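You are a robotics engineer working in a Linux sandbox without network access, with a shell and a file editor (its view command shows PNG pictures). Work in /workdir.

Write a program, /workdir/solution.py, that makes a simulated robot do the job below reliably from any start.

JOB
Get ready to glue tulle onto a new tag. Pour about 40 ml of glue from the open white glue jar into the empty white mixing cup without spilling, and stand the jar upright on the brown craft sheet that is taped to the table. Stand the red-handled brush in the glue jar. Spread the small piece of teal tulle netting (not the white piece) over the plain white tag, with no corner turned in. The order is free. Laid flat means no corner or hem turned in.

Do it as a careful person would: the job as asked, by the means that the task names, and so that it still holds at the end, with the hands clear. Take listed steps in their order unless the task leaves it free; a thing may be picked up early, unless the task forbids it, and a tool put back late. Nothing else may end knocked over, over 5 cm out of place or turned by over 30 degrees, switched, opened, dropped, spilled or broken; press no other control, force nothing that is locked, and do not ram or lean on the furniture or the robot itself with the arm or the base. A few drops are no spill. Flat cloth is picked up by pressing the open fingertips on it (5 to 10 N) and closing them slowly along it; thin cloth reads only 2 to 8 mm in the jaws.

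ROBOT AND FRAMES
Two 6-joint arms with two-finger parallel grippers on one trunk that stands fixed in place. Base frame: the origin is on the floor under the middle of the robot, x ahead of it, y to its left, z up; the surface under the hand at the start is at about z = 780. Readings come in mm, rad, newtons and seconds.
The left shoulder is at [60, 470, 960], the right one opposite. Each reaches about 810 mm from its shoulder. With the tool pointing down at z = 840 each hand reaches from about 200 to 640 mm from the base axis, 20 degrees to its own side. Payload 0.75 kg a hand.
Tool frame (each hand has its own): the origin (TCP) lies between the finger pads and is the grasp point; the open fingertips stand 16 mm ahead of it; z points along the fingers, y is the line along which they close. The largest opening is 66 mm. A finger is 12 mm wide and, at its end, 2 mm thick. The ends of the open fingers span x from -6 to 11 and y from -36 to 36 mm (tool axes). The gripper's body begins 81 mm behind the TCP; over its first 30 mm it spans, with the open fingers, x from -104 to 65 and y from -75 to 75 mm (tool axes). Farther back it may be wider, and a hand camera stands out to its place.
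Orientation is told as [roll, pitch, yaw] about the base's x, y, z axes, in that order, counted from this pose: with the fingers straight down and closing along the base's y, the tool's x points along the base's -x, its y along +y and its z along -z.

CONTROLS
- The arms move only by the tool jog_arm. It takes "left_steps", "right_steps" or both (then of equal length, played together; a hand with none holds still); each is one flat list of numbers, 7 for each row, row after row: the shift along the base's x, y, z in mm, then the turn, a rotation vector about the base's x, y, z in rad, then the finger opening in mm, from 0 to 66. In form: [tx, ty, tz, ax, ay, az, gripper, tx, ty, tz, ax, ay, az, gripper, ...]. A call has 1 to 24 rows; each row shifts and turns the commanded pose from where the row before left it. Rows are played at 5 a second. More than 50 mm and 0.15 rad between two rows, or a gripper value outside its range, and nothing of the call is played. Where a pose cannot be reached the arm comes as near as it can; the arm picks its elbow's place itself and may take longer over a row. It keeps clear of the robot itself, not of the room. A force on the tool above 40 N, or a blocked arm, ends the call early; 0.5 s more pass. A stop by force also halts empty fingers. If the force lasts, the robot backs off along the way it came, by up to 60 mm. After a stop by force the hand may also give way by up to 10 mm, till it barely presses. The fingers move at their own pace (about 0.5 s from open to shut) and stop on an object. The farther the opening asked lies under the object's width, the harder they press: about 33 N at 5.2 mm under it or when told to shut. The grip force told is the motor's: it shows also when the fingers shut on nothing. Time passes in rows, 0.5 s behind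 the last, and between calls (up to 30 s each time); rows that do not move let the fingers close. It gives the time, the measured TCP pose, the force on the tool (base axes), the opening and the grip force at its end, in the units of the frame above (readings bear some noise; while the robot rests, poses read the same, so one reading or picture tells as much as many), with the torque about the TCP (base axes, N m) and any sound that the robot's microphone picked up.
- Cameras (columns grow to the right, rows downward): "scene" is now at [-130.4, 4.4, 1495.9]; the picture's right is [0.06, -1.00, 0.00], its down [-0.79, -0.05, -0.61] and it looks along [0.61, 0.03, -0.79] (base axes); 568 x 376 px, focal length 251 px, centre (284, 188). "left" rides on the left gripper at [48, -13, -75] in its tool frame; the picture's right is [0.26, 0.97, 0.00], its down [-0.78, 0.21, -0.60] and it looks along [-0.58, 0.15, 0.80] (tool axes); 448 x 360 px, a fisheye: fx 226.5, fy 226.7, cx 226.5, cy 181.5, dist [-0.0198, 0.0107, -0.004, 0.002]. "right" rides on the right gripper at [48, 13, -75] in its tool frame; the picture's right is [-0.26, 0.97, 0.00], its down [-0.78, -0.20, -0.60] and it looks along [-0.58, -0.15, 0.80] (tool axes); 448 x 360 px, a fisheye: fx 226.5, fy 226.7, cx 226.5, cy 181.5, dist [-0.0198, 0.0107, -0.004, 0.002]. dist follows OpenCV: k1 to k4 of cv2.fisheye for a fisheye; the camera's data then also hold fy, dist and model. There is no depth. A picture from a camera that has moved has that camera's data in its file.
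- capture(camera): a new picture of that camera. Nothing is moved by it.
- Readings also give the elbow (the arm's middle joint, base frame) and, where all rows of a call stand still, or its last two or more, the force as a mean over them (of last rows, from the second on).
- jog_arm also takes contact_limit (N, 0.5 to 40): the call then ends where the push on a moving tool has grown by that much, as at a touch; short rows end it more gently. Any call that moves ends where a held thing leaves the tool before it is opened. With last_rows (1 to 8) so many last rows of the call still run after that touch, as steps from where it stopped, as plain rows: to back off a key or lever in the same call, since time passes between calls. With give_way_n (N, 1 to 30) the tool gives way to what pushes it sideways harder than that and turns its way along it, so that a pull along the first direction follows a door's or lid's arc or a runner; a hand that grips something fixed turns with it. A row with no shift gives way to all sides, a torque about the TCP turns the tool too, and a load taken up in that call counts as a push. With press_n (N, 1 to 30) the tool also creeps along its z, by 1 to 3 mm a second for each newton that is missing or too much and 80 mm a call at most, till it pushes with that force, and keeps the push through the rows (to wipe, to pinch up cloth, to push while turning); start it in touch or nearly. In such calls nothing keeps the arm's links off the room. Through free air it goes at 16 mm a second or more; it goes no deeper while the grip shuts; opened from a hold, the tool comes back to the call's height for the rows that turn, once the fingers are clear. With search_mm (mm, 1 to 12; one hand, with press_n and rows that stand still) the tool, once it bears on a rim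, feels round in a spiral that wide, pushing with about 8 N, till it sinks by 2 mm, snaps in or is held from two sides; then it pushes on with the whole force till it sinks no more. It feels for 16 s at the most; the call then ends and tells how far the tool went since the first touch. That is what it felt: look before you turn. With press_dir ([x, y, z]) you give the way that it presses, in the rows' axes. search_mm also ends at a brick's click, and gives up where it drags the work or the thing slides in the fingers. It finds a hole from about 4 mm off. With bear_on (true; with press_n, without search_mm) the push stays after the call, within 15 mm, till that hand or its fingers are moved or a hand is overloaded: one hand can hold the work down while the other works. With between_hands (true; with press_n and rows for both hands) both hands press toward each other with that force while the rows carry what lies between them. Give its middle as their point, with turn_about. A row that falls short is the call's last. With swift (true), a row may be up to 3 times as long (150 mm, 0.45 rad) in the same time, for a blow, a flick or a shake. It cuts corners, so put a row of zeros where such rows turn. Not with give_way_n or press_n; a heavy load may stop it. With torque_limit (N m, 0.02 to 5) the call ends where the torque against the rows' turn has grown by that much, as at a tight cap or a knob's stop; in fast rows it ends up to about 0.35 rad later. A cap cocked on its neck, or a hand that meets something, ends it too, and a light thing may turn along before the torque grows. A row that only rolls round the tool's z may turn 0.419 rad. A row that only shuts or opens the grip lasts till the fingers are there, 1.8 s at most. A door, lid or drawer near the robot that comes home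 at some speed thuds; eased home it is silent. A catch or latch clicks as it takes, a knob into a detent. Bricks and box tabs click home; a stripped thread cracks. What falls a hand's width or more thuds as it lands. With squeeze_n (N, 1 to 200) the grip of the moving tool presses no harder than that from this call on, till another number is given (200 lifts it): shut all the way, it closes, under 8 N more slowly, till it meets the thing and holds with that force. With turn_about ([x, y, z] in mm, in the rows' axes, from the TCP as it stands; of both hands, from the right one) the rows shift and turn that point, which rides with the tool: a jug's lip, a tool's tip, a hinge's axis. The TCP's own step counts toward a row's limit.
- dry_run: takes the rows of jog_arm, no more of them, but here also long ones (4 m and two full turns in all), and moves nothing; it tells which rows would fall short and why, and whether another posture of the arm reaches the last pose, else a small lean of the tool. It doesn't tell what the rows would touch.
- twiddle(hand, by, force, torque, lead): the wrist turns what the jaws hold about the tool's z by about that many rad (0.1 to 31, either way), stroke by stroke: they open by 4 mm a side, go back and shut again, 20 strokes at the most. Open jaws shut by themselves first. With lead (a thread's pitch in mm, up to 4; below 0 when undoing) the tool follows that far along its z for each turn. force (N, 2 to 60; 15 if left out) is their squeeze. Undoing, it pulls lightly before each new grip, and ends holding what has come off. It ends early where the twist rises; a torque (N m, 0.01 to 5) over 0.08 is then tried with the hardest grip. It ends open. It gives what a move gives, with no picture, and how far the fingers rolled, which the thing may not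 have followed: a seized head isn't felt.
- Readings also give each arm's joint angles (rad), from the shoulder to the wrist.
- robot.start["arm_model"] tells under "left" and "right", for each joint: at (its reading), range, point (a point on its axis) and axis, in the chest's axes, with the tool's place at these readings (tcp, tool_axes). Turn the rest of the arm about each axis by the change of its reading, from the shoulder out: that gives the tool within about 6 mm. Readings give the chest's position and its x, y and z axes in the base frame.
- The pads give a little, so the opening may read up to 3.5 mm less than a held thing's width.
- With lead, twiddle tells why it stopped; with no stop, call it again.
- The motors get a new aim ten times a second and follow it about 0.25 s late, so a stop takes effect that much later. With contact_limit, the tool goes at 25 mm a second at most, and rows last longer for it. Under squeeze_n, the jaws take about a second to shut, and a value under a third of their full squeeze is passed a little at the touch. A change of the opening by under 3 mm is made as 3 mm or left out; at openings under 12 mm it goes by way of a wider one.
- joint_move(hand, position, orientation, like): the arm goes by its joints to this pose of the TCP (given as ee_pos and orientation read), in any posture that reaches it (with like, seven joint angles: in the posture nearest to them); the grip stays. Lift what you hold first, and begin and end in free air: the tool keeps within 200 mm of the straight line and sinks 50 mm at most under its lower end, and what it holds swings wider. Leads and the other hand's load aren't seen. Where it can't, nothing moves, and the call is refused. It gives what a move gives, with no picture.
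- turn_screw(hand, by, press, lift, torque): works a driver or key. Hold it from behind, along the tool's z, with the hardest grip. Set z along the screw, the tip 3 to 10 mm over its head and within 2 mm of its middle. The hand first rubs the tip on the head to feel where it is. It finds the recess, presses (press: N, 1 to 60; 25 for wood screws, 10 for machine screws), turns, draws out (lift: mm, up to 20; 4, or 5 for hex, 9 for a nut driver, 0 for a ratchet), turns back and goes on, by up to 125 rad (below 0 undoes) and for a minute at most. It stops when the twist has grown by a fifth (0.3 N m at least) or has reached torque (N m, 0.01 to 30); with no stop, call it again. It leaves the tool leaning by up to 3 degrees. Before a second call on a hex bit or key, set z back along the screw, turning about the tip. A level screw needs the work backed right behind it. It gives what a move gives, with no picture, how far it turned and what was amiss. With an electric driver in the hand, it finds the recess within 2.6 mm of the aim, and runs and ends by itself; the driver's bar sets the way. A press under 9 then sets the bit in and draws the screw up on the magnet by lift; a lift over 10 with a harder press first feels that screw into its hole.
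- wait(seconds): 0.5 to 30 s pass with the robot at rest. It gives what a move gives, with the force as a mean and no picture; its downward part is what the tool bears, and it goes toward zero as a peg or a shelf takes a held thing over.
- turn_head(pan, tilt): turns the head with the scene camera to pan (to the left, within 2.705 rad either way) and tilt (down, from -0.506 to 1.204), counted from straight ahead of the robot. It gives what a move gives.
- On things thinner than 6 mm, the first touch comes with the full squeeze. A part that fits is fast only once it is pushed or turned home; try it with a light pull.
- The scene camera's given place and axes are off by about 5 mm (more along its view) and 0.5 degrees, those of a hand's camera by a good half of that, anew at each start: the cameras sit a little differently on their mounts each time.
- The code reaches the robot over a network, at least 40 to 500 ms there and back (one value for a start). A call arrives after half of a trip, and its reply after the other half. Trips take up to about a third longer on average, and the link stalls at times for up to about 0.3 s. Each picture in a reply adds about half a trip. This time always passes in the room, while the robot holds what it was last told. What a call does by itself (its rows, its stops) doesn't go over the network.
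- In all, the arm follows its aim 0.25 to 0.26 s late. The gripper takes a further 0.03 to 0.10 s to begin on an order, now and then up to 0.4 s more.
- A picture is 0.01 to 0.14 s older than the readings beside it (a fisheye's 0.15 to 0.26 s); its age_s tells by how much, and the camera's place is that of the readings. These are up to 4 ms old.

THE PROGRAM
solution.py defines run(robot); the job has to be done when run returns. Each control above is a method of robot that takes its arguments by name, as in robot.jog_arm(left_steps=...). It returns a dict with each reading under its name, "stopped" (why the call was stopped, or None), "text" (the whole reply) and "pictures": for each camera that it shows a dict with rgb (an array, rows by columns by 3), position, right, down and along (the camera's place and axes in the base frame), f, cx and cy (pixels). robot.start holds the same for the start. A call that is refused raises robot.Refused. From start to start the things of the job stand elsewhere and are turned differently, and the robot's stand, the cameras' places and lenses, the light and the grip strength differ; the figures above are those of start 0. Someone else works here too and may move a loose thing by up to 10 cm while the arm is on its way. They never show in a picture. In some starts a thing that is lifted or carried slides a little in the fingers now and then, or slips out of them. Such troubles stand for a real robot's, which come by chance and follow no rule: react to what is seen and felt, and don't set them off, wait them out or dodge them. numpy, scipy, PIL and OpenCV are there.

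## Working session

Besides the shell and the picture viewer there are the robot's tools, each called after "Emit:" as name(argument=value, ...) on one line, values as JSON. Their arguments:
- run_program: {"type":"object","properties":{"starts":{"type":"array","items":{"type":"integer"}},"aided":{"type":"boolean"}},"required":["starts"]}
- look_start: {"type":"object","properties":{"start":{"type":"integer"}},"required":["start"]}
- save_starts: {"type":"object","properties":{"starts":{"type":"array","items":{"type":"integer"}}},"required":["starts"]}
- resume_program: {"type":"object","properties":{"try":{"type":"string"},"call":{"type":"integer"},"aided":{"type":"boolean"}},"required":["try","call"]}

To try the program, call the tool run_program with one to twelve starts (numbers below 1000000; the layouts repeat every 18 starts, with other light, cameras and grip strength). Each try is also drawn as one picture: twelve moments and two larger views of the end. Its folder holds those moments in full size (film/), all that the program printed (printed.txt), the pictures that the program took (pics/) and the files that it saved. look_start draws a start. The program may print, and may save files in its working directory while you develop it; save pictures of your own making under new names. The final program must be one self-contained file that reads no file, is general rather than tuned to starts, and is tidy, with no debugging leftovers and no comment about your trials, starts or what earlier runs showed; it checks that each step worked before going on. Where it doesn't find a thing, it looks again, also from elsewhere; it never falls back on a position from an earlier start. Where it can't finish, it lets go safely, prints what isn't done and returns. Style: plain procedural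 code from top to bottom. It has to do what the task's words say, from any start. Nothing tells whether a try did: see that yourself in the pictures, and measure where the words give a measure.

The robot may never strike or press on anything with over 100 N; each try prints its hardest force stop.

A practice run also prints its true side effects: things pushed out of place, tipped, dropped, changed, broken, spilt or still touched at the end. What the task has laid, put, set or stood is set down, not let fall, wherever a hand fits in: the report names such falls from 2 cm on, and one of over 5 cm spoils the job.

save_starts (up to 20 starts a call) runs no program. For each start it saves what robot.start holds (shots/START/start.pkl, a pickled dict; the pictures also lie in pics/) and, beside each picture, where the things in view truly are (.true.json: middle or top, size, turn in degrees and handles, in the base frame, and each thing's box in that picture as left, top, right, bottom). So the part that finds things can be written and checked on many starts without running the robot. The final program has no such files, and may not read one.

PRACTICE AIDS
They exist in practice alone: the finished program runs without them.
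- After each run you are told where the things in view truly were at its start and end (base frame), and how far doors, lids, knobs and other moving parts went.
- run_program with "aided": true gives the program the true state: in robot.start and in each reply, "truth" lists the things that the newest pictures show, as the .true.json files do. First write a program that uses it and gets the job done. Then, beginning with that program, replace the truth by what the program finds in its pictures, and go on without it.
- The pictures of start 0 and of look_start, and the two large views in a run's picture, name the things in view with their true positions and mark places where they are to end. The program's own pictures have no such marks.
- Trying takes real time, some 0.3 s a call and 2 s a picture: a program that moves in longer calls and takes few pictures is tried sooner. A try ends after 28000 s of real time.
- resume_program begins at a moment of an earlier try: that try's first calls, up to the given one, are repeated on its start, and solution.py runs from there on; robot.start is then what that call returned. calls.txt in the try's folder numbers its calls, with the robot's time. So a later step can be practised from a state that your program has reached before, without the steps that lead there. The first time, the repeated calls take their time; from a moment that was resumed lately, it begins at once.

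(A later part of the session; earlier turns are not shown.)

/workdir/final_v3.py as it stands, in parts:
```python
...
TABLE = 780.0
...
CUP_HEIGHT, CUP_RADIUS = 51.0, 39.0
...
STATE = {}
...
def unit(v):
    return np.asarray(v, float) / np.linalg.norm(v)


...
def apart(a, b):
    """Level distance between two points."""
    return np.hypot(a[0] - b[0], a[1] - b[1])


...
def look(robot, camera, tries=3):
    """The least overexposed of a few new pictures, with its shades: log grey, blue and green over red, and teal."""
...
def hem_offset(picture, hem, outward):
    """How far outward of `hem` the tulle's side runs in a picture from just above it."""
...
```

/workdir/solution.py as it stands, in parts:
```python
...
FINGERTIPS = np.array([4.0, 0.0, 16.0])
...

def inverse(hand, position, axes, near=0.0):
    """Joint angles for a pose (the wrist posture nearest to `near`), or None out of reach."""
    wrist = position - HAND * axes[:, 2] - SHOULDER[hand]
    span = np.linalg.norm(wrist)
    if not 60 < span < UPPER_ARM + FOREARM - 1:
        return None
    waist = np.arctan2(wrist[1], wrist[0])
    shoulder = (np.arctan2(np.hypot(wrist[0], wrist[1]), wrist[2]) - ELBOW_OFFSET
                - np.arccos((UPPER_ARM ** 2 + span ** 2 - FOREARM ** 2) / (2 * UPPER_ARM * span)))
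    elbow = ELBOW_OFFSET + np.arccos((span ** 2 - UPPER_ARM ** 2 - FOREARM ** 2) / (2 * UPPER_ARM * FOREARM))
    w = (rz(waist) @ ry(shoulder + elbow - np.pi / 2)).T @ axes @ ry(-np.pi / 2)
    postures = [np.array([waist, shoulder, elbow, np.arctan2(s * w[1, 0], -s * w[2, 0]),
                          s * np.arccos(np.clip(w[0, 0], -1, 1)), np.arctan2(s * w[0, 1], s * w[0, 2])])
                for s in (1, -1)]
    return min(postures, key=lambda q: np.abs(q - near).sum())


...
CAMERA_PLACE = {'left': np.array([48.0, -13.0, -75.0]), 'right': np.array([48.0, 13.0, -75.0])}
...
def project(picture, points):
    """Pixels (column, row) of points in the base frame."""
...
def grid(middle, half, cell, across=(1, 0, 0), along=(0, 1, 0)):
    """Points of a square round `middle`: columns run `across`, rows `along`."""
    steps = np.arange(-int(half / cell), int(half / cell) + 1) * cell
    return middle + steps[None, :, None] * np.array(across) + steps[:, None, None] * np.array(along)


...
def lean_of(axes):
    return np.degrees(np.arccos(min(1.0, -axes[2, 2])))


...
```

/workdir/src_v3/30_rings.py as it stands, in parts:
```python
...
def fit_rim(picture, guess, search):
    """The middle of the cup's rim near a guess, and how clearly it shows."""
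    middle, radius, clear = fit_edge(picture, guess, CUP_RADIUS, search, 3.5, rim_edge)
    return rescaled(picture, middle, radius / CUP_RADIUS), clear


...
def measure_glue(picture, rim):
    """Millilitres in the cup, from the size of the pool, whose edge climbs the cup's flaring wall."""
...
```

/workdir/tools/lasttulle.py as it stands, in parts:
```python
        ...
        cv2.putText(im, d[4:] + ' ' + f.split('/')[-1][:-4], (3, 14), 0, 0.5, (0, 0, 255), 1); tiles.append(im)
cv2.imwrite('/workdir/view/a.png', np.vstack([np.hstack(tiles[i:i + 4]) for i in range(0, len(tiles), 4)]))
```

Emit:
run_program(starts=[0,1,5,6,8,10,13,14,16], aided=true)

```text
start 0: the program ran to its end; ended at 416 s after 259 calls; force stops 1, the hardest at 40 N; side effects: none; picture: runs/038_start0/film.png
truly, at the start (base frame, mm): glue jar middle [492.0, 261.0, 822.0], turned 80.0 degrees; mixing cup middle [362.0, 340.0, 805.0], turned 40.0 degrees; craft sheet top [740.0, 120.0, 780.0], turned -90.0 degrees; glue brush middle [338.0, -5.0, 785.0], turned -90.0 degrees; tulle piece middle [490.0, -1.0, 783.0], its own corners [[450.0, 30.0, 780.0], [461.0, -42.0, 781.0], [530.0, -34.0, 781.0], [518.0, 41.0, 782.0]], 99% lying open; white chipboard tag top [370.0, 116.0, 781.0], turned -138.0 degrees; white chipboard tag middle [370.0, 116.0, 781.0], turned -138.0 degrees
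truly, at the end (base frame, mm): glue jar middle [492.0, 261.0, 822.0], turned 80.0 degrees; mixing cup middle [362.0, 340.0, 805.0], turned 40.0 degrees; craft sheet top [740.0, 120.0, 780.0], turned -90.0 degrees; glue brush middle [338.0, -5.0, 785.0], turned -90.0 degrees; tulle piece middle [311.0, 179.0, 786.0], its own corners [[268.0, 167.0, 793.0], [329.0, 132.0, 794.0], [351.0, 192.0, 785.0], [295.0, 222.0, 797.0]], 84% lying open; white chipboard tag top [372.0, 113.0, 781.0], turned -137.0 degrees; white chipboard tag middle [372.0, 113.0, 781.0], turned -137.0 degrees; tulle piece middle [688.0, 341.0, 783.0], its own corners [[625.0, 386.0, 781.0], [628.0, 288.0, 781.0], [750.0, 288.0, 781.0], [747.0, 395.0, 782.0]], 92% lying open; heat tool middle [647.0, -429.0, 805.0], turned -65.0 degrees; decorated tag middle [736.0, 99.0, 792.0], turned -87.0 degrees; brown chipboard tag middle [650.0, 480.0, 781.0], turned -87.0 degrees

start 1: the program ran to its end; ended at 422 s after 217 calls; force stops 0; side effects: none; picture: runs/038_start1/film.png
truly, at the start (base frame, mm): glue jar middle [459.0, 446.0, 822.0], turned -43.0 degrees; mixing cup middle [308.0, 271.0, 805.0], turned -146.0 degrees; craft sheet top [690.0, 70.0, 780.0], turned -90.0 degrees; glue brush middle [288.0, -55.0, 785.0], turned -90.0 degrees; tulle piece middle [440.0, -51.0, 783.0], its own corners [[400.0, -20.0, 780.0], [411.0, -92.0, 781.0], [480.0, -84.0, 781.0], [468.0, -9.0, 782.0]], 99% lying open; white chipboard tag top [448.0, 129.0, 781.0], turned -145.0 degrees; white chipboard tag middle [448.0, 129.0, 781.0], turned -145.0 degrees
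truly, at the end (base frame, mm): glue jar middle [459.0, 446.0, 822.0], turned -43.0 degrees; mixing cup middle [308.0, 271.0, 805.0], turned -146.0 degrees; craft sheet top [690.0, 70.0, 780.0], turned -90.0 degrees; glue brush middle [288.0, -55.0, 785.0], turned -90.0 degrees; tulle piece middle [427.0, 160.0, 786.0], its own corners [[384.0, 169.0, 792.0], [413.0, 113.0, 782.0], [475.0, 146.0, 782.0], [435.0, 199.0, 787.0]], 87% lying open; white chipboard tag top [450.0, 115.0, 781.0], turned -149.0 degrees; white chipboard tag middle [450.0, 115.0, 781.0], turned -149.0 degrees; decorated tag middle [685.0, 49.0, 792.0], turned -87.0 degrees; brown chipboard tag middle [600.0, 430.0, 781.0], turned -87.0 degrees; heat tool middle [597.0, -479.0, 805.0], turned -65.0 degrees; glue jar lid middle [777.0, -75.0, 787.0], turned -90.0 degrees; paper towel middle [639.0, -199.0, 782.0], its own corners [[611.0, -116.0, 782.0], [561.0, -238.0, 781.0], [668.0, -282.0, 780.0], [718.0, -160.0, 781.0]], 100% lying open
truly, parts that move: heat tool switch slides from 0 (shut) to 10 (open) mm: 0 at the start, 0 to 0 on the way, 0 at the end

start 5: the program ran to its end; ended at 415 s after 225 calls; force stops 0; side effects: none; picture: runs/038_start5/film.png
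truly, at the start (base frame, mm): glue jar middle [394.0, 213.0, 822.0], turned -102.0 degrees; mixing cup middle [351.0, 367.0, 805.0], turned 166.0 degrees; craft sheet top [740.0, 120.0, 780.0], turned -90.0 degrees; glue brush middle [338.0, -5.0, 785.0], turned -90.0 degrees; tulle piece middle [490.0, -1.0, 783.0], its own corners [[450.0, 30.0, 780.0], [461.0, -42.0, 781.0], [530.0, -34.0, 781.0], [518.0, 41.0, 782.0]], 99% lying open; white chipboard tag top [345.0, 95.0, 781.0], turned 15.0 degrees; white chipboard tag middle [345.0, 95.0, 781.0], turned 15.0 degrees
truly, at the end (base frame, mm): glue jar middle [394.0, 213.0, 822.0], turned -102.0 degrees; mixing cup middle [351.0, 367.0, 805.0], turned 166.0 degrees; craft sheet top [740.0, 120.0, 780.0], turned -90.0 degrees; glue brush middle [338.0, -5.0, 785.0], turned -90.0 degrees; tulle piece middle [297.0, 106.0, 784.0], its own corners [[284.0, 62.0, 792.0], [344.0, 90.0, 782.0], [314.0, 153.0, 782.0], [251.0, 114.0, 781.0]], 90% lying open; white chipboard tag top [350.0, 96.0, 781.0], turned 13.0 degrees; brown chipboard tag middle [650.0, 480.0, 781.0], turned -87.0 degrees; tulle piece middle [688.0, 341.0, 783.0], its own corners [[625.0, 386.0, 781.0], [628.0, 288.0, 781.0], [750.0, 288.0, 781.0], [747.0, 395.0, 782.0]], 92% lying open; grey chipboard tag middle [650.0, 680.0, 781.0], turned -88.0 degrees; dream stamp middle [800.0, 485.0, 793.0], turned -84.0 degrees; thanks stamp middle [790.0, 575.0, 793.0], turned -93.0 degrees; sepia ink pad lid middle [805.0, 680.0, 794.0], turned -90.0 degrees; sepia ink pad middle [805.0, 680.0, 787.0], turned -90.0 degrees; navy ink pad lid middle [895.0, 520.0, 794.0], turned -90.0 degrees; navy ink pad middle [895.0, 520.0, 787.0], turned -90.0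 degrees; heat tool middle [647.0, -429.0, 805.0], turned -65.0 degrees

start 6: the program ran to its end; ended at 418 s after 229 calls; force stops 0; side effects: none; picture: runs/038_start6/film.png
truly, at the start (base frame, mm): glue jar middle [405.0, 181.0, 822.0], turned -79.0 degrees; mixing cup middle [359.0, 297.0, 805.0], turned 107.0 degrees; craft sheet top [690.0, 70.0, 780.0], turned -90.0 degrees; glue brush middle [288.0, -55.0, 785.0], turned -90.0 degrees; tulle piece middle [440.0, -51.0, 783.0], its own corners [[400.0, -20.0, 780.0], [411.0, -92.0, 781.0], [480.0, -84.0, 781.0], [468.0, -9.0, 782.0]], 99% lying open; white chipboard tag top [377.0, 74.0, 781.0], turned -86.0 degrees; white chipboard tag middle [377.0, 74.0, 781.0], turned -86.0 degrees
truly, at the end (base frame, mm): glue jar middle [416.0, 201.0, 822.0], turned -80.0 degrees; mixing cup middle [359.0, 297.0, 805.0], turned 107.0 degrees; craft sheet top [690.0, 70.0, 780.0], turned -90.0 degrees; glue brush middle [288.0, -55.0, 785.0], turned -90.0 degrees; tulle piece middle [351.0, 136.0, 787.0], its own corners [[322.0, 154.0, 803.0], [327.0, 95.0, 792.0], [392.0, 116.0, 784.0], [363.0, 156.0, 795.0]], 72% lying open; white chipboard tag top [378.0, 76.0, 781.0], turned -85.0 degrees; white chipboard tag middle [378.0, 76.0, 781.0], turned -85.0 degrees; tulle piece middle [638.0, 291.0, 783.0], its own corners [[575.0, 336.0, 781.0], [578.0, 239.0, 781.0], [700.0, 238.0, 781.0], [697.0, 345.0, 782.0]], 92% lying open; decorated tag middle [685.0, 49.0, 792.0], turned -87.0 degrees; heat tool middle [597.0, -479.0, 805.0], turned -65.0 degrees; brown chipboard tag middle [600.0, 430.0, 781.0], turned -87.0 degrees
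truly, parts that move: heat tool switch slides from 0 (shut) to 10 (open) mm: 0 at the start, 0 to 0 on the way, 0 at the end

start 8: the program ran to its end; ended at 412 s after 246 calls; force stops 0; side effects: none; picture: runs/038_start8/film.png
truly, at the start (base frame, mm): glue jar middle [487.0, 345.0, 822.0], turned 70.0 degrees; mixing cup middle [320.0, 322.0, 805.0], turned -117.0 degrees; craft sheet top [740.0, 120.0, 780.0], turned -90.0 degrees; glue brush middle [338.0, -5.0, 785.0], turned -90.0 degrees; tulle piece middle [490.0, -1.0, 783.0], its own corners [[450.0, 30.0, 780.0], [461.0, -42.0, 781.0], [530.0, -34.0, 781.0], [518.0, 41.0, 782.0]], 99% lying open; white chipboard tag top [419.0, 120.0, 781.0], turned -44.0 degrees; white chipboard tag middle [419.0, 120.0, 781.0], turned -44.0 degrees
truly, at the end (base frame, mm): glue jar middle [487.0, 345.0, 822.0], turned 70.0 degrees; mixing cup middle [320.0, 322.0, 805.0], turned -117.0 degrees; craft sheet top [740.0, 120.0, 780.0], turned -90.0 degrees; glue brush middle [338.0, -5.0, 785.0], turned -90.0 degrees; tulle piece middle [361.0, 200.0, 786.0], its own corners [[323.0, 198.0, 803.0], [372.0, 153.0, 781.0], [408.0, 213.0, 781.0], [341.0, 242.0, 788.0]], 81% lying open; white chipboard tag top [419.0, 123.0, 781.0], turned -44.0 degrees; white chipboard tag middle [419.0, 123.0, 781.0], turned -44.0 degrees; tulle piece middle [688.0, 341.0, 783.0], its own corners [[625.0, 386.0, 781.0], [628.0, 289.0, 781.0], [750.0, 288.0, 781.0], [747.0, 395.0, 782.0]], 92% lying open; decorated tag middle [735.0, 99.0, 792.0], turned -87.0 degrees; heat tool middle [647.0, -429.0, 805.0], turned -65.0 degrees
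truly, parts that move: heat tool switch slides from 0 (shut) to 10 (open) mm: 0 at the start, 0 to 0 on the way, 0 at the end

start 10: the program ran to its end; ended at 418 s after 280 calls; force stops 0; side effects: none; picture: runs/038_start10/film.png
truly, at the start (base frame, mm): glue jar middle [419.0, 249.0, 822.0], turned 84.0 degrees; mixing cup middle [309.0, 356.0, 805.0], turned -153.0 degrees; craft sheet top [690.0, 70.0, 780.0], turned -90.0 degrees; glue brush middle [288.0, -55.0, 785.0], turned -90.0 degrees; tulle piece middle [440.0, -51.0, 783.0], its own corners [[400.0, -20.0, 780.0], [411.0, -92.0, 781.0], [480.0, -84.0, 781.0], [468.0, -9.0, 782.0]], 99% lying open; white chipboard tag top [433.0, 109.0, 781.0], turned 47.0 degrees; white chipboard tag middle [433.0, 109.0, 781.0], turned 47.0 degrees
truly, at the end (base frame, mm): glue jar middle [426.0, 263.0, 822.0], turned 83.0 degrees; mixing cup middle [309.0, 356.0, 805.0], turned -153.0 degrees; craft sheet top [690.0, 70.0, 780.0], turned -90.0 degrees; glue brush middle [288.0, -55.0, 785.0], turned -90.0 degrees; tulle piece middle [409.0, 182.0, 785.0], its own corners [[379.0, 179.0, 797.0], [417.0, 134.0, 783.0], [456.0, 192.0, 780.0], [393.0, 212.0, 789.0]], 76% lying open; white chipboard tag top [433.0, 107.0, 781.0], turned 48.0 degrees; white chipboard tag middle [433.0, 107.0, 781.0], turned 48.0 degrees; tulle piece middle [638.0, 291.0, 783.0], its own corners [[575.0, 336.0, 781.0], [578.0, 238.0, 781.0], [700.0, 238.0, 781.0], [697.0, 345.0, 782.0]], 92% lying open; decorated tag middle [685.0, 49.0, 792.0], turned -87.0 degrees; brown chipboard tag middle [600.0, 430.0, 781.0], turned -87.0 degrees; heat tool middle [597.0, -479.0, 805.0], turned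 -65.0 degrees; dream stamp middle [750.0, 435.0, 793.0], turned -84.0 degrees
truly, parts that move: heat tool switch slides from 0 (shut) to 10 (open) mm: 0 at the start, 0 to 0 on the way, 0 at the end

start 13: the program ran to its end; ended at 409 s after 240 calls; force stops 0; side effects: none; picture: runs/038_start13/film.png
truly, at the start (base frame, mm): glue jar middle [421.0, 244.0, 822.0], turned -7.0 degrees; mixing cup middle [284.0, 288.0, 805.0], turned 35.0 degrees; craft sheet top [690.0, 70.0, 780.0], turned -90.0 degrees; glue brush middle [288.0, -55.0, 785.0], turned -90.0 degrees; tulle piece middle [440.0, -51.0, 783.0], its own corners [[400.0, -20.0, 780.0], [411.0, -92.0, 781.0], [480.0, -84.0, 781.0], [468.0, -9.0, 782.0]], 99% lying open; white chipboard tag top [343.0, 151.0, 781.0], turned 95.0 degrees; heat tool switch middle [602.0, -490.0, 834.0], slid to 0.0 (shut 0.0, open 10.0); heat tool middle [597.0, -479.0, 805.0], turned -65.0 degrees; white chipboard tag middle [343.0, 151.0, 781.0], turned 95.0 degrees; sponge middle [715.0, -480.0, 796.0]; paper towel middle [639.0, -199.0, 782.0], its own corners [[611.0, -116.0, 782.0], [561.0, -238.0, 781.0], [668.0, -282.0, 780.0], [718.0, -160.0, 781.0]], 100% lying open
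truly, at the end (base frame, mm): glue jar middle [421.0, 244.0, 822.0], turned -7.0 degrees; mixing cup middle [279.0, 312.0, 805.0], turned 41.0 degrees; craft sheet top [690.0, 70.0, 780.0], turned -90.0 degrees; glue brush middle [288.0, -55.0, 785.0], turned -90.0 degrees; tulle piece middle [295.0, 243.0, 785.0], its own corners [[271.0, 254.0, 797.0], [259.0, 216.0, 782.0], [328.0, 210.0, 780.0], [321.0, 255.0, 788.0]], 72% lying open; white chipboard tag top [345.0, 140.0, 781.0], turned 100.0 degrees; white chipboard tag middle [345.0, 140.0, 781.0], turned 100.0 degrees; tulle piece middle [638.0, 291.0, 783.0], its own corners [[575.0, 336.0, 781.0], [578.0, 239.0, 781.0], [700.0, 238.0, 781.0], [697.0, 345.0, 782.0]], 92% lying open; brown chipboard tag middle [600.0, 430.0, 781.0], turned -87.0 degrees; heat tool middle [597.0, -479.0, 805.0], turned -65.0 degrees; decorated tag middle [685.0, 49.0, 792.0], turned -87.0 degrees
truly, parts that move: heat tool switch slides from 0 (shut) to 10 (open) mm: 0 at the start, 0 to 0 on the way, 0 at the end

start 14: the program ran to its end; ended at 410 s after 259 calls; force stops 0; side effects: none; picture: runs/038_start14/film.png
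truly, at the start (base frame, mm): glue jar middle [463.0, 307.0, 822.0], turned -150.0 degrees; mixing cup middle [425.0, 441.0, 805.0], turned 167.0 degrees; craft sheet top [690.0, 70.0, 780.0], turned -90.0 degrees; glue brush middle [288.0, -55.0, 785.0], turned -90.0 degrees; tulle piece middle [440.0, -51.0, 783.0], its own corners [[400.0, -20.0, 780.0], [411.0, -92.0, 781.0], [480.0, -84.0, 781.0], [468.0, -9.0, 782.0]], 99% lying open; white chipboard tag top [330.0, 206.0, 781.0], turned 110.0 degrees; white chipboard tag middle [330.0, 206.0, 781.0], turned 110.0 degrees; brown chipboard tag middle [600.0, 430.0, 781.0], turned -87.0 degrees
truly, at the end (base frame, mm): glue jar middle [463.0, 307.0, 822.0], turned -150.0 degrees; craft sheet top [690.0, 70.0, 780.0], turned -90.0 degrees; glue brush middle [288.0, -55.0, 785.0], turned -90.0 degrees; tulle piece middle [265.0, 261.0, 784.0], its own corners [[227.0, 255.0, 794.0], [272.0, 212.0, 780.0], [312.0, 270.0, 782.0], [250.0, 307.0, 785.0]], 82% lying open; white chipboard tag top [332.0, 201.0, 781.0], turned 110.0 degrees; white chipboard tag middle [332.0, 201.0, 781.0], turned 110.0 degrees; heat tool middle [597.0, -479.0, 805.0], turned -65.0 degrees; tulle piece middle [638.0, 291.0, 783.0], its own corners [[575.0, 336.0, 781.0], [578.0, 239.0, 781.0], [700.0, 238.0, 781.0], [697.0, 345.0, 782.0]], 92% lying open; brown chipboard tag middle [600.0, 430.0, 781.0], turned -87.0 degrees
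truly, parts that move: heat tool switch slides from 0 (shut) to 10 (open) mm: 0 at the start, 0 to 0 on the way, 0 at the end

start 16: the program ran to its end; ended at 412 s after 245 calls; force stops 0; side effects: none; picture: runs/038_start16/film.png
truly, at the start (base frame, mm): glue jar middle [463.0, 259.0, 822.0], turned 131.0 degrees; mixing cup middle [352.0, 231.0, 805.0], turned -17.0 degrees; craft sheet top [690.0, 120.0, 780.0], turned -90.0 degrees; glue brush middle [288.0, -5.0, 785.0], turned -90.0 degrees; tulle piece middle [440.0, -1.0, 783.0], its own corners [[400.0, 30.0, 780.0], [411.0, -42.0, 781.0], [480.0, -34.0, 781.0], [468.0, 41.0, 782.0]], 99% lying open; white chipboard tag top [342.0, 116.0, 781.0], turned -80.0 degrees; white chipboard tag middle [342.0, 116.0, 781.0], turned -80.0 degrees; tulle piece middle [638.0, 341.0, 783.0], its own corners [[575.0, 386.0, 781.0], [578.0, 289.0, 781.0], [700.0, 288.0, 781.0], [697.0, 395.0, 782.0]], 92% lying open; brown chipboard tag middle [600.0, 480.0, 781.0], turned -87.0 degrees
truly, at the end (base frame, mm): glue jar middle [463.0, 259.0, 822.0], turned 131.0 degrees; mixing cup middle [372.0, 270.0, 805.0], turned -19.0 degrees; craft sheet top [690.0, 120.0, 780.0], turned -90.0 degrees; glue brush middle [288.0, -5.0, 785.0], turned -90.0 degrees; tulle piece middle [308.0, 169.0, 786.0], its own corners [[262.0, 182.0, 784.0], [301.0, 121.0, 782.0], [356.0, 164.0, 780.0], [320.0, 186.0, 801.0]], 79% lying open; white chipboard tag top [343.0, 115.0, 781.0], turned -79.0 degrees; white chipboard tag middle [343.0, 115.0, 781.0], turned -79.0 degrees; tulle piece middle [638.0, 341.0, 783.0], its own corners [[575.0, 386.0, 781.0], [578.0, 289.0, 781.0], [700.0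, 288.0, 781.0], [697.0, 395.0, 782.0]], 92% lying open; decorated tag middle [685.0, 99.0, 792.0], turned -87.0 degrees; heat tool middle [597.0, -429.0, 805.0], turned -65.0 degrees; brown chipboard tag middle [600.0, 480.0, 781.0], turned -87.0 degrees
```

```bash
cd /workdir; for s in 0 1 5 6 8 10 13 14 16; do echo -n "s$s: "; grep -E "SPOIL|RIDGE" runs/038_start$s/dev.txt | awk '{ if ($2=="SPOIL") printf "S%s ", $4; else printf "%s/%s:%s%s ", $3,$4,$(NF-1),$NF }' | cut -c1-420; echo; done
```

```text
s0: S0.96 X25/3:[4,14,4,16]0.89 X33/3:[3,18,6,15]0.9 A35/1:[4,2,16,14]0.91 A25/2:[5,3,10,14]0.93 X18/3:[5,4,9,16]0.93 X25/3:[19,23,10,25]0.77 X33/3:[18,29,11,28]0.74 A35/1:[14,13,8,28]0.81 A25/3:[39,18,10,12]0.76 X18/0:[27,16,21,15]0.77 X25/0:[30,17,21,13]0.78 X33/0:[25,3,5,17]0.83 A35/0:[18,13,7,18]0.82 A25/0:[16,14,7,18]0.84 X18/3:[13,14,5,17]0.84 

s1: S0.99 S0.9 X33/3:[15,2,2,22]0.88 A35/3:[17,2,2,13]0.89 A25/0:[9,2,2,13]0.9 X18/3:[6,2,2,9]0.91 S0.81 X25/0:[11,2,2,15]0.86 X33/3:[15,2,3,16]0.87 A35/3:[12,2,2,14]0.87 A25/3:[12,2,2,7]0.87 

s5: S0.95 S0.92 X18/0:[14,2,2,4]0.91 X25/0:[11,2,2,4]0.92 S0.88 X33/0:[13,2,2,2]0.91 A35/0:[12,2,2,4]0.95 S0.92 A25/0:[12,2,2,1]0.9 

s6: S0.86 X33/0:[14,1,2,19]0.89 A35/3:[14,2,2,28]0.86 A25/3:[11,2,2,26]0.86 X18/3:[11,2,2,26]0.86 X25/3:[12,2,2,27]0.87 X33/3:[5,2,2,21]0.77 A35/3:[11,2,2,10]0.79 S0.74 A25/0:[17,2,2,12]0.77 X18/0:[16,3,2,12]0.76 X25/0:[12,4,1,16]0.75 X33/3:[8,6,7,13]0.76 A35/3:[78,24,33,66]0.51 A25/0:[23,11,4,15]0.71 X18/0:[23,12,4,15]0.72 

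s8: S0.88 A25/3:[15,2,2,0]0.89 X18/0:[1,2,2,0]0.93 S0.79 X25/3:[23,2,3,25]0.81 X33/3:[19,2,3,9]0.85 A35/0:[21,2,3,9]0.84 A25/0:[8,2,3,9]0.88 S0.82 X18/0:[17,3,1,4]0.83 X25/0:[9,2,0,5]0.79 S0.77 X33/3:[21,2,0,7]0.8 A35/0:[22,2,1,9]0.81 A25/0:[20,1,1,10]0.81 X18/0:[17,2,1,9]0.81 X25/0:[18,2,1,9]0.79 X33/0:[23,1,1,8]0.81 

s10: S0.89 X33/0:[18,1,3,14]0.93 A35/0:[10,1,3,13]0.95 A25/3:[10,2,3,10]0.94 S0.86 X18/0:[15,2,2,18]0.86 X25/3:[8,3,2,6]0.87 S0.8 X33/0:[15,3,2,5]0.83 A35/0:[17,2,3,6]0.81 A25/0:[15,2,3,9]0.82 X18/0:[14,2,2,9]0.84 X25/0:[11,2,1,5]0.81 S0.78 X33/0:[17,3,0,9]0.76 

s13: S0.96 S0.94 X25/3:[4,2,3,11]0.97 S0.96 X33/3:[3,2,4,13]0.96 A35/3:[7,2,5,13]0.96 A25/3:[6,2,5,13]0.96 X18/3:[3,2,4,11]0.96 S0.88 X25/0:[13,2,3,8]0.83 X33/0:[20,2,4,10]0.81 A35/0:[14,2,3,10]0.86 A25/0:[10,2,3,10]0.87 S0.72 X18/3:[23,0,1,7]0.74 X25/0:[20,1,1,7]0.72 X33/0:[17,2,0,8]0.72 

s14: S0.94 S0.94 X18/3:[4,2,3,9]0.94 S0.92 X25/3:[2,2,4,14]0.92 X33/3:[0,2,5,13]0.94 A35/3:[12,2,5,10]0.9 S0.86 A25/0:[16,3,1,17]0.88 X18/3:[9,2,0,13]0.86 X25/3:[16,2,2,6]0.84 X33/0:[13,2,1,5]0.81 A35/0:[15,2,1,5]0.82 A25/0:[14,0,2,5]0.82 

s16: S0.96 S0.94 S0.91 S0.82 A25/3:[6,2,2,28]0.81 X18/3:[6,2,2,28]0.8 X25/3:[6,2,2,28]0.81 X33/3:[5,2,3,25]0.78 A35/3:[3,2,2,26]0.77 A25/3:[3,2,2,24]0.78 X18/3:[3,2,2,24]0.78 X25/3:[3,2,2,24]0.78 X33/3:[3,2,2,24]0.78 A35/3:[3,2,1,21]0.76 A25/3:[4,2,2,21]0.77 X18/3:[4,2,2,21]0.77 X25/3:[4,2,0,21]0.79 
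```

```bash
cd /workdir; cp final_v3.py solution.py; python3 - <<'E'
import glob,json,numpy as np,cv2
from PIL import Image
exec(open('/workdir/final_v3.py').read())
tiles=[]
for d,ns in (('037_start2032',(32,36,44,52,62,83)),('037_start2033',None),('036_start2024',(27,31))):
    if ns is None:
        ns=[]
        for f in sorted(glob.glob(f'runs/{d}/pics/*_left.json'))[:16]:
            if json.load(open(f))['position'][2]<900: ns.append(int(f[-13:-10]))
    for n in ns:
        p=json.load(open(f'runs/{d}/pics/{n:03d}_left.json')); p['rgb']=np.array(Image.open(f'runs/{d}/pics/{n:03d}_left.png').convert('RGB'))
        for k in ('position','right','down','along'): p[k]=np.array(p[k])
        Cb=np.array([p['right'],p['down'],p['along']]).T; Ct=np.array([[0.26,0.97,0],[-0.78,0.21,-0.60],[-0.58,0.15,0.80]]).T
        A=Rotation.from_matrix(Cb@np.linalg.inv(Ct)).as_matrix(); tcp=p['position']-A@CAMERA_PLACE['left']; tip=tcp+A@FINGERTIPS
        print(d,n,np.round(tip,1),'lean',round(lean_of(A)),'y',np.round(A[:,1],2))
        g=grid(np.r_[tip[:2],781.],50,0.3,(1,0,0),(0,-1,0)); px=project(p,g).astype(np.float32)
        im=cv2.remap(p['rgb'][...,::-1].copy(),px[...,0],px[...,1],cv2.INTER_CUBIC)
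        for s in (-9,9):
            q=(A[:,1]*s)/0.3; cv2.circle(im,(int(166+q[0]),int(166-q[1])),3,(0,0,255),-1)
        cv2.putText(im,f'{d[9:]} {n}',(3,14),0,0.5,(0,0,255),1); tiles.append(im)
tiles+= [tiles[-1]*0]*(-len(tiles)%4)
cv2.imwrite('view/a.png',np.vstack([np.hstack(tiles[i:i+4]) for i in range(0,len(tiles),4)]))
E
```

```text
037_start2032 32 [446.   34.3 800.2] lean 0 y [ 0.1 -1.  -0. ]
037_start2032 36 [447.9  33.6 779.2] lean 1 y [ 0.1  -1.    0.01]
037_start2032 44 [448.5  26.5 779.1] lean 1 y [ 0.1  -0.99  0.02]
037_start2032 52 [451.1  21.9 779.6] lean 2 y [ 0.1  -0.99  0.03]
037_start2032 62 [446.7  34.1 779.2] lean 1 y [ 0.09 -1.    0.02]
037_start2032 83 [443.5  24.7 779.6] lean 4 y [ 0.53 -0.85  0.07]
037_start2033 27 [497.1  -4.  804. ] lean 36 y [-0.13  0.99 -0.  ]
037_start2033 31 [496.9 -10.7 785.9] lean 36 y [-0.14  0.99 -0.01]
036_start2024 27 [484.   40.8 802. ] lean 12 y [-0.18  0.98  0.01]
036_start2024 31 [486.2  39.  780.3] lean 12 y [-0.19  0.98  0.  ]
```

View /workdir/view/a.png

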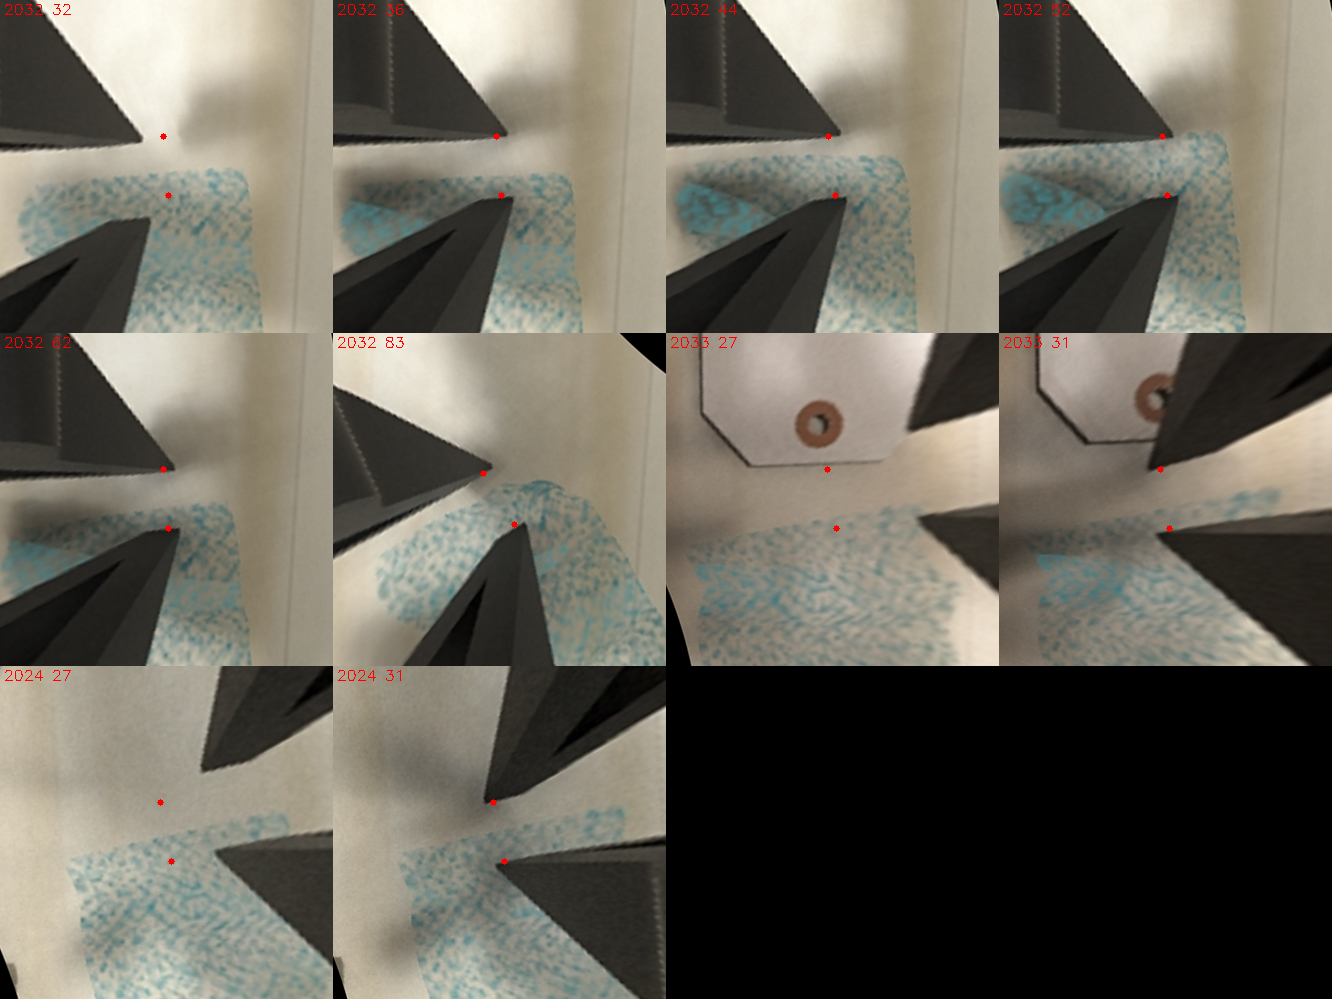

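```bash
cd /workdir; sed -n '/^def find_tulle/,/^def /p' src/35_flat.py | grep -v '# DEV$'; python3 - <<'E'
import glob,json,numpy as np,cv2
from PIL import Image
exec(open('/workdir/final_v3.py').read())
STATE.update(mount={},seen={})
class R:
    def __init__(s,p): s.p=p
    def capture(s,camera): return dict(pictures={camera:s.p})
for n in (32,36,44,52,62):
    p=json.load(open(f'runs/037_start2032/pics/{n:03d}_left.json')); p['rgb']=np.array(Image.open(f'runs/037_start2032/pics/{n:03d}_left.png').convert('RGB'))
    pic=look(R(p),'left',1); o=unit([-0.1,1,0])
    print(n,[ (y, None if (v:=hem_offset(pic,np.array([447.,y,780.]),o)) is None else y+v) for y in (26,29,32,35)])
E
grep -hE " down |hem offset| sunk| pressed" runs/035_start1007/dev.txt | cut -c1-70 | head -24
```

```text
def find_tulle(picture, near, search):
    """The teal tulle: its middle, its area and, for each side, the outward direction and the side's middle."""
    def solid(mask):
        closed = cv2.morphologyEx(mask.astype(np.uint8), cv2.MORPH_CLOSE, disc(3))
        return cv2.morphologyEx(closed, cv2.MORPH_OPEN, disc(5))

    shades = against_table(picture, near)
    clear = cv2.erode((shades[..., GREY] > -0.9).astype(np.uint8), disc(2)) > 0
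    points = grid(np.r_[near[:2], TABLE + 2], search + 60, 1.0)
    flat = smooth(sample(picture, points, np.where(clear, shades[..., TEAL], np.nan)), 2.0)
    for rough in patches(solid(flat > 0.011) & on_workplace(points), 2400):
        strength = np.nanpercentile(flat[rough], 60)
        part = max(patches(solid(rough & (flat > 0.42 * strength)), 1), key=np.sum, default=rough)
        whole = np.isfinite(flat[cv2.dilate(part.astype(np.uint8), disc(5)) > part]).mean()
        middle, size, angle = cv2.minAreaRect(points[part][:, :2].astype(np.float32))
        small_piece = part.sum() > 2400 and max(size) < 100
        if strength > 0.018 and whole > 0.75 and small_piece and middle[0] < 630 and middle[1] > -280:
            break
    else:
        return None
    middle, sides = np.r_[middle, TABLE + 2], []
    for quarter in range(4):
        outward = heading(np.radians(angle) + quarter * np.pi / 2)
        offsets = points[part] - middle
        depth = (offsets @ outward)[np.abs(offsets @ np.cross(UP, outward)) < 15]
        sides.append((outward, middle + outward * (np.percentile(depth, 97) + 1.5 if len(depth) else 0)))
    return dict(at=middle, area=float(part.sum()), sides=sides, score=whole * min(1.0, part.sum() / 4500) + strength)


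def red_line(picture, points):
32 [(26, np.float64(32.25)), (29, np.float64(32.25)), (32, np.float64(32.25)), (35, np.float64(32.25))]
36 [(26, np.float64(30.75)), (29, np.float64(30.75)), (32, np.float64(31.25)), (35, np.float64(31.25))]
44 [(26, np.float64(30.75)), (29, np.float64(30.75)), (32, np.float64(30.75)), (35, np.float64(30.75))]
52 [(26, np.float64(30.75)), (29, np.float64(30.75)), (32, np.float64(30.75)), (35, np.float64(30.75))]
62 [(26, np.float64(31.25)), (29, np.float64(31.25)), (32, np.float64(31.75)), (35, np.float64(31.75))]
43s#9   hem offset -4.2 0.03
46s#9   sunk [1.31 -1.62 3.7] [-17.2 27.3 6.0]
48s#9   pressed [1.61 -1.92 3.8] [-13.8 23.2 6.7]
48s#10   hem offset -3.8 0.04
48s#10   down 1.59 784.8 T[492.0 -54.0 783.0] cz [1, 1, 1, 5] top 10.0
```

```bash
cd /workdir; python3 - <<'E'
import glob,re,numpy as np
v=lambda s:np.array([float(x) for x in re.search(r'\[(.*?)\]',s).group(1).split()])
for d in sorted(glob.glob('runs/03[458]_start*')):
    L=open(d+'/dev.txt').read().splitlines(); out=[]
    for i,l in enumerate(L):
        if ' down ' in l and 'sunk' in L[i-3]:
            s,p=v(L[i-3]),v(L[i-2]); out.append(f"{s[0]:.0f},{s[1]:.0f},{s[2]:.0f}>{p[0]:.0f},{p[1]:.0f},{p[2]:.0f}|{float(l.split()[2]):.0f}")
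    print(d[5:].replace('_start','s'),' '.join(out[:5]))
E
```

```text
034s103419 -0,2,1>-0,2,1|3 -1,0,0>-0,-0,0|-4 4,-4,15>6,-5,-0|-8
034s112 -2,-0,6>0,-3,1|-2 -2,1,0>-2,0,0|2 -1,-0,0>-1,-0,0|-3
034s118 1,1,1>1,1,1|3 0,-3,8>3,-6,-0|-7 4,-2,14>5,-4,0|-4
034s121 1,1,-1>3,0,-1|2 0,2,0>0,2,0|-1
034s134 1,1,1>1,0,-1|0
034s140 0,-0,0>3,-2,-0|-0
034s143 1,-2,5>2,-3,3|-1
034s31340 1,0,0>2,-0,-2|0
034s47109 -1,0,5>1,-4,-0|-1
034s70494 1,1,-0>1,1,-1|2 1,-4,4>3,-5,0|-6 -2,1,6>-1,-1,0|6 1,1,1>1,1,-1|3 0,3,0>0,2,0|1
034s81205 -1,1,-1>-1,1,-2|6 -1,-1,-0>-1,-1,-0|-6 3,-4,16>4,-5,0|-4
034s92348 0,1,-0>1,0,-1|1
035s1007 1,-2,4>2,-2,4|2
035s1013 0,0,-0>1,-0,-0|-1
035s1019 -1,-1,5>0,-3,-1|-1
035s1020 -1,1,1>-1,1,1|-1 1,-2,7>2,-1,-0|-1
035s1023 -0,-0,1>1,-1,-1|-1
035s1025 2,-3,3>2,-4,3|0
035s103419 0,-0,1>1,-2,1|-2 0,-1,10>1,-2,-0|-2 -0,0,1>0,-0,0|2
035s112 1,2,6>4,-0,1|-1
035s118 2,-1,2>4,-3,0|-1
035s121 0,0,-1>0,0,-1|-1
035s70494 0,1,-0>2,-1,-1|-0
035s81205 0,0,-1>1,-0,-2|1
038s0 -0,0,2>2,-1,2|-0
038s1 2,-2,8>3,-3,-1|-3 1,2,-0>2,1,-0|4 2,-3,12>4,-4,1|-4 1,-2,3>3,-5,0|-6 0,0,2>1,-0,-1|-0
038s10 1,3,1>1,3,1|1 -1,1,2>-0,2,2|7 -1,-0,0>-1,-0,0|-9 -0,1,0>0,1,-1|-1 -1,-1,2>-0,0,2|-1
038s13 0,-0,-1>3,-3,-1|-1 2,1,2>2,1,2|1 0,-0,2>0,-0,2|0 0,-1,1>0,-1,0|-1 -0,1,4>0,-0,1|0
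038s14 4,-3,15>5,-5,0|-8 0,1,7>2,-2,-0|2 1,0,3>1,-0,1|-3 -2,1,0>-2,0,-0|0 -0,1,0>0,0,0|6
038s16 2,-2,3>3,-4,-0|-4 1,0,3>2,-1,-1|-1 -0,-1,1>0,-1,1|-3 -0,1,0>-1,1,-0|-1 -0,-0,1>-0,-1,1|-5
038s5 -1,0,3>-0,-1,-0|-1 -1,-1,1>-1,-1,0|-1 -2,0,0>-3,-0,-1|-6 -1,1,0>-1,1,-0|0 3,-1,8>2,-1,-1|-3
038s6 -0,1,1>1,1,-1|-0 -0,1,2>-0,1,1|-1
038s8 0,1,-1>1,-0,-1|-1 0,1,1>0,1,1|-2 -1,0,0>-1,0,-0|-4 0,-0,-0>0,-0,-1|-2 0,1,1>1,1,0|-2
```

```bash
cd /workdir
sed -n '/^def measure_glue/,$p' src/30_rings.py | grep -v '# DEV$'; cat > tools/pourseq.py <<'E'
import sys, json, glob, numpy as np, cv2
from PIL import Image
exec(open('/workdir/final_v3.py').read())
STATE.update(mount={}, seen={})
class R:
    def __init__(s, p): s.p = p
    def capture(s, camera): return dict(pictures={camera: s.p})
CUPS = [(362,340),(308,271),(491,174),(300,343),(361,402),(351,367),(359,297),(314,261),(320,322),(348,353),(309,356),(271,485),(357,429),(284,288),(425,441),(287,153),(352,231),(330,199)]
for d in sorted(sum([glob.glob(f'/workdir/runs/{r}*') for r in sys.argv[1:]], [])):
    g = np.r_[CUPS[int(d.split('start')[1]) % 18], TABLE + CUP_HEIGHT]; groups = []; last = -9
    for f in sorted(glob.glob(d + '/pics/*_left.png')):
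        p = json.load(open(f[:-4] + '.json'))
        if not (p['position'][2] < 1005 and apart(p['position'], g) < 60): continue
        p['rgb'] = np.array(Image.open(f).convert('RGB')); pic = look(R(p), 'left', 1); n = int(f[-12:-9])
        if n - last > 2: groups.append([])
        last = n
        if len(groups[-1]) >= 3: continue
        rim, clear = fit_rim(pic, g, 20)
        if clear > 0.36: groups[-1].append(measure_glue(pic, rim))
    print(d[14:], [round(float(np.median(x))) for x in groups if x], flush=True)
E
python3 tools/pourseq.py 036 037
```

```text
def measure_glue(picture, rim):
    """Millilitres in the cup, from the size of the pool, whose edge climbs the cup's flaring wall."""
    _, radius, _ = fit_edge(picture, rim - 34 * UP, 29.5, 2.0, 5.0, pool_edge)
    levels = np.arange(0, CUP_DEPTH, 0.25)
    radii, height = CUP_FLOOR + CUP_FLARE * levels, (picture['position'] - rim)[2]
    volumes = np.pi * levels * (CUP_FLOOR ** 2 + CUP_FLOOR * radii + radii ** 2) / 3000
    return np.interp(radius / (height + 34), radii / (height + CUP_DEPTH - levels), volumes)


036_start2016 [0, 0, 5, 16, 34, 41]
036_start2017 [0, 1, 0, 0, 6, 21, 29, 36, 39]
036_start2018 [0, 1, 0, 17, 34, 42]
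036_start2019 [1, 1, 7, 23, 26, 33, 37]
036_start2020 [0, 0, 5, 31, 39]
036_start2021 [0, 0, 0, 0, 17, 35, 44]
036_start2022 [3, 0, 0, 0, 15, 35, 41]
036_start2023 [2, 1, 4, 12, 36, 42]
036_start2024 [1, 2, 1, 7, 14, 35, 42]
036_start2025 [2, 1, 1, 1, 3, 18, 27, 34, 39]
036_start2026 [0, 0, 0, 2, 13, 29, 40]
036_start2027 [0, 0, 0, 23, 33, 45]
037_start2028 [0, 0, 0, 22, 39]
037_start2029 [2, 4, 0, 16, 33, 41]
037_start2030 [0, 1, 0, 16, 31, 50]
037_start2031 [2, 2, 4, 6, 24, 38]
037_start2032 [3, 1, 1, 8, 20, 35, 41]
037_start2033 [5, 2, 1, 14, 20, 33, 37]
037_start407711 [0, 0, 0, 14, 23, 30, 44]
037_start518826 [5, 0, 0, 2, 16, 40]
037_start629934 [1, 0, 0, 12, 29, 41]
037_start731045 [0, 0, 0, 14, 36, 43]
037_start842159 [0, 0, 0, 18, 38]
037_start953263 [6, 1, 2, 7, 17, 33, 42]
```

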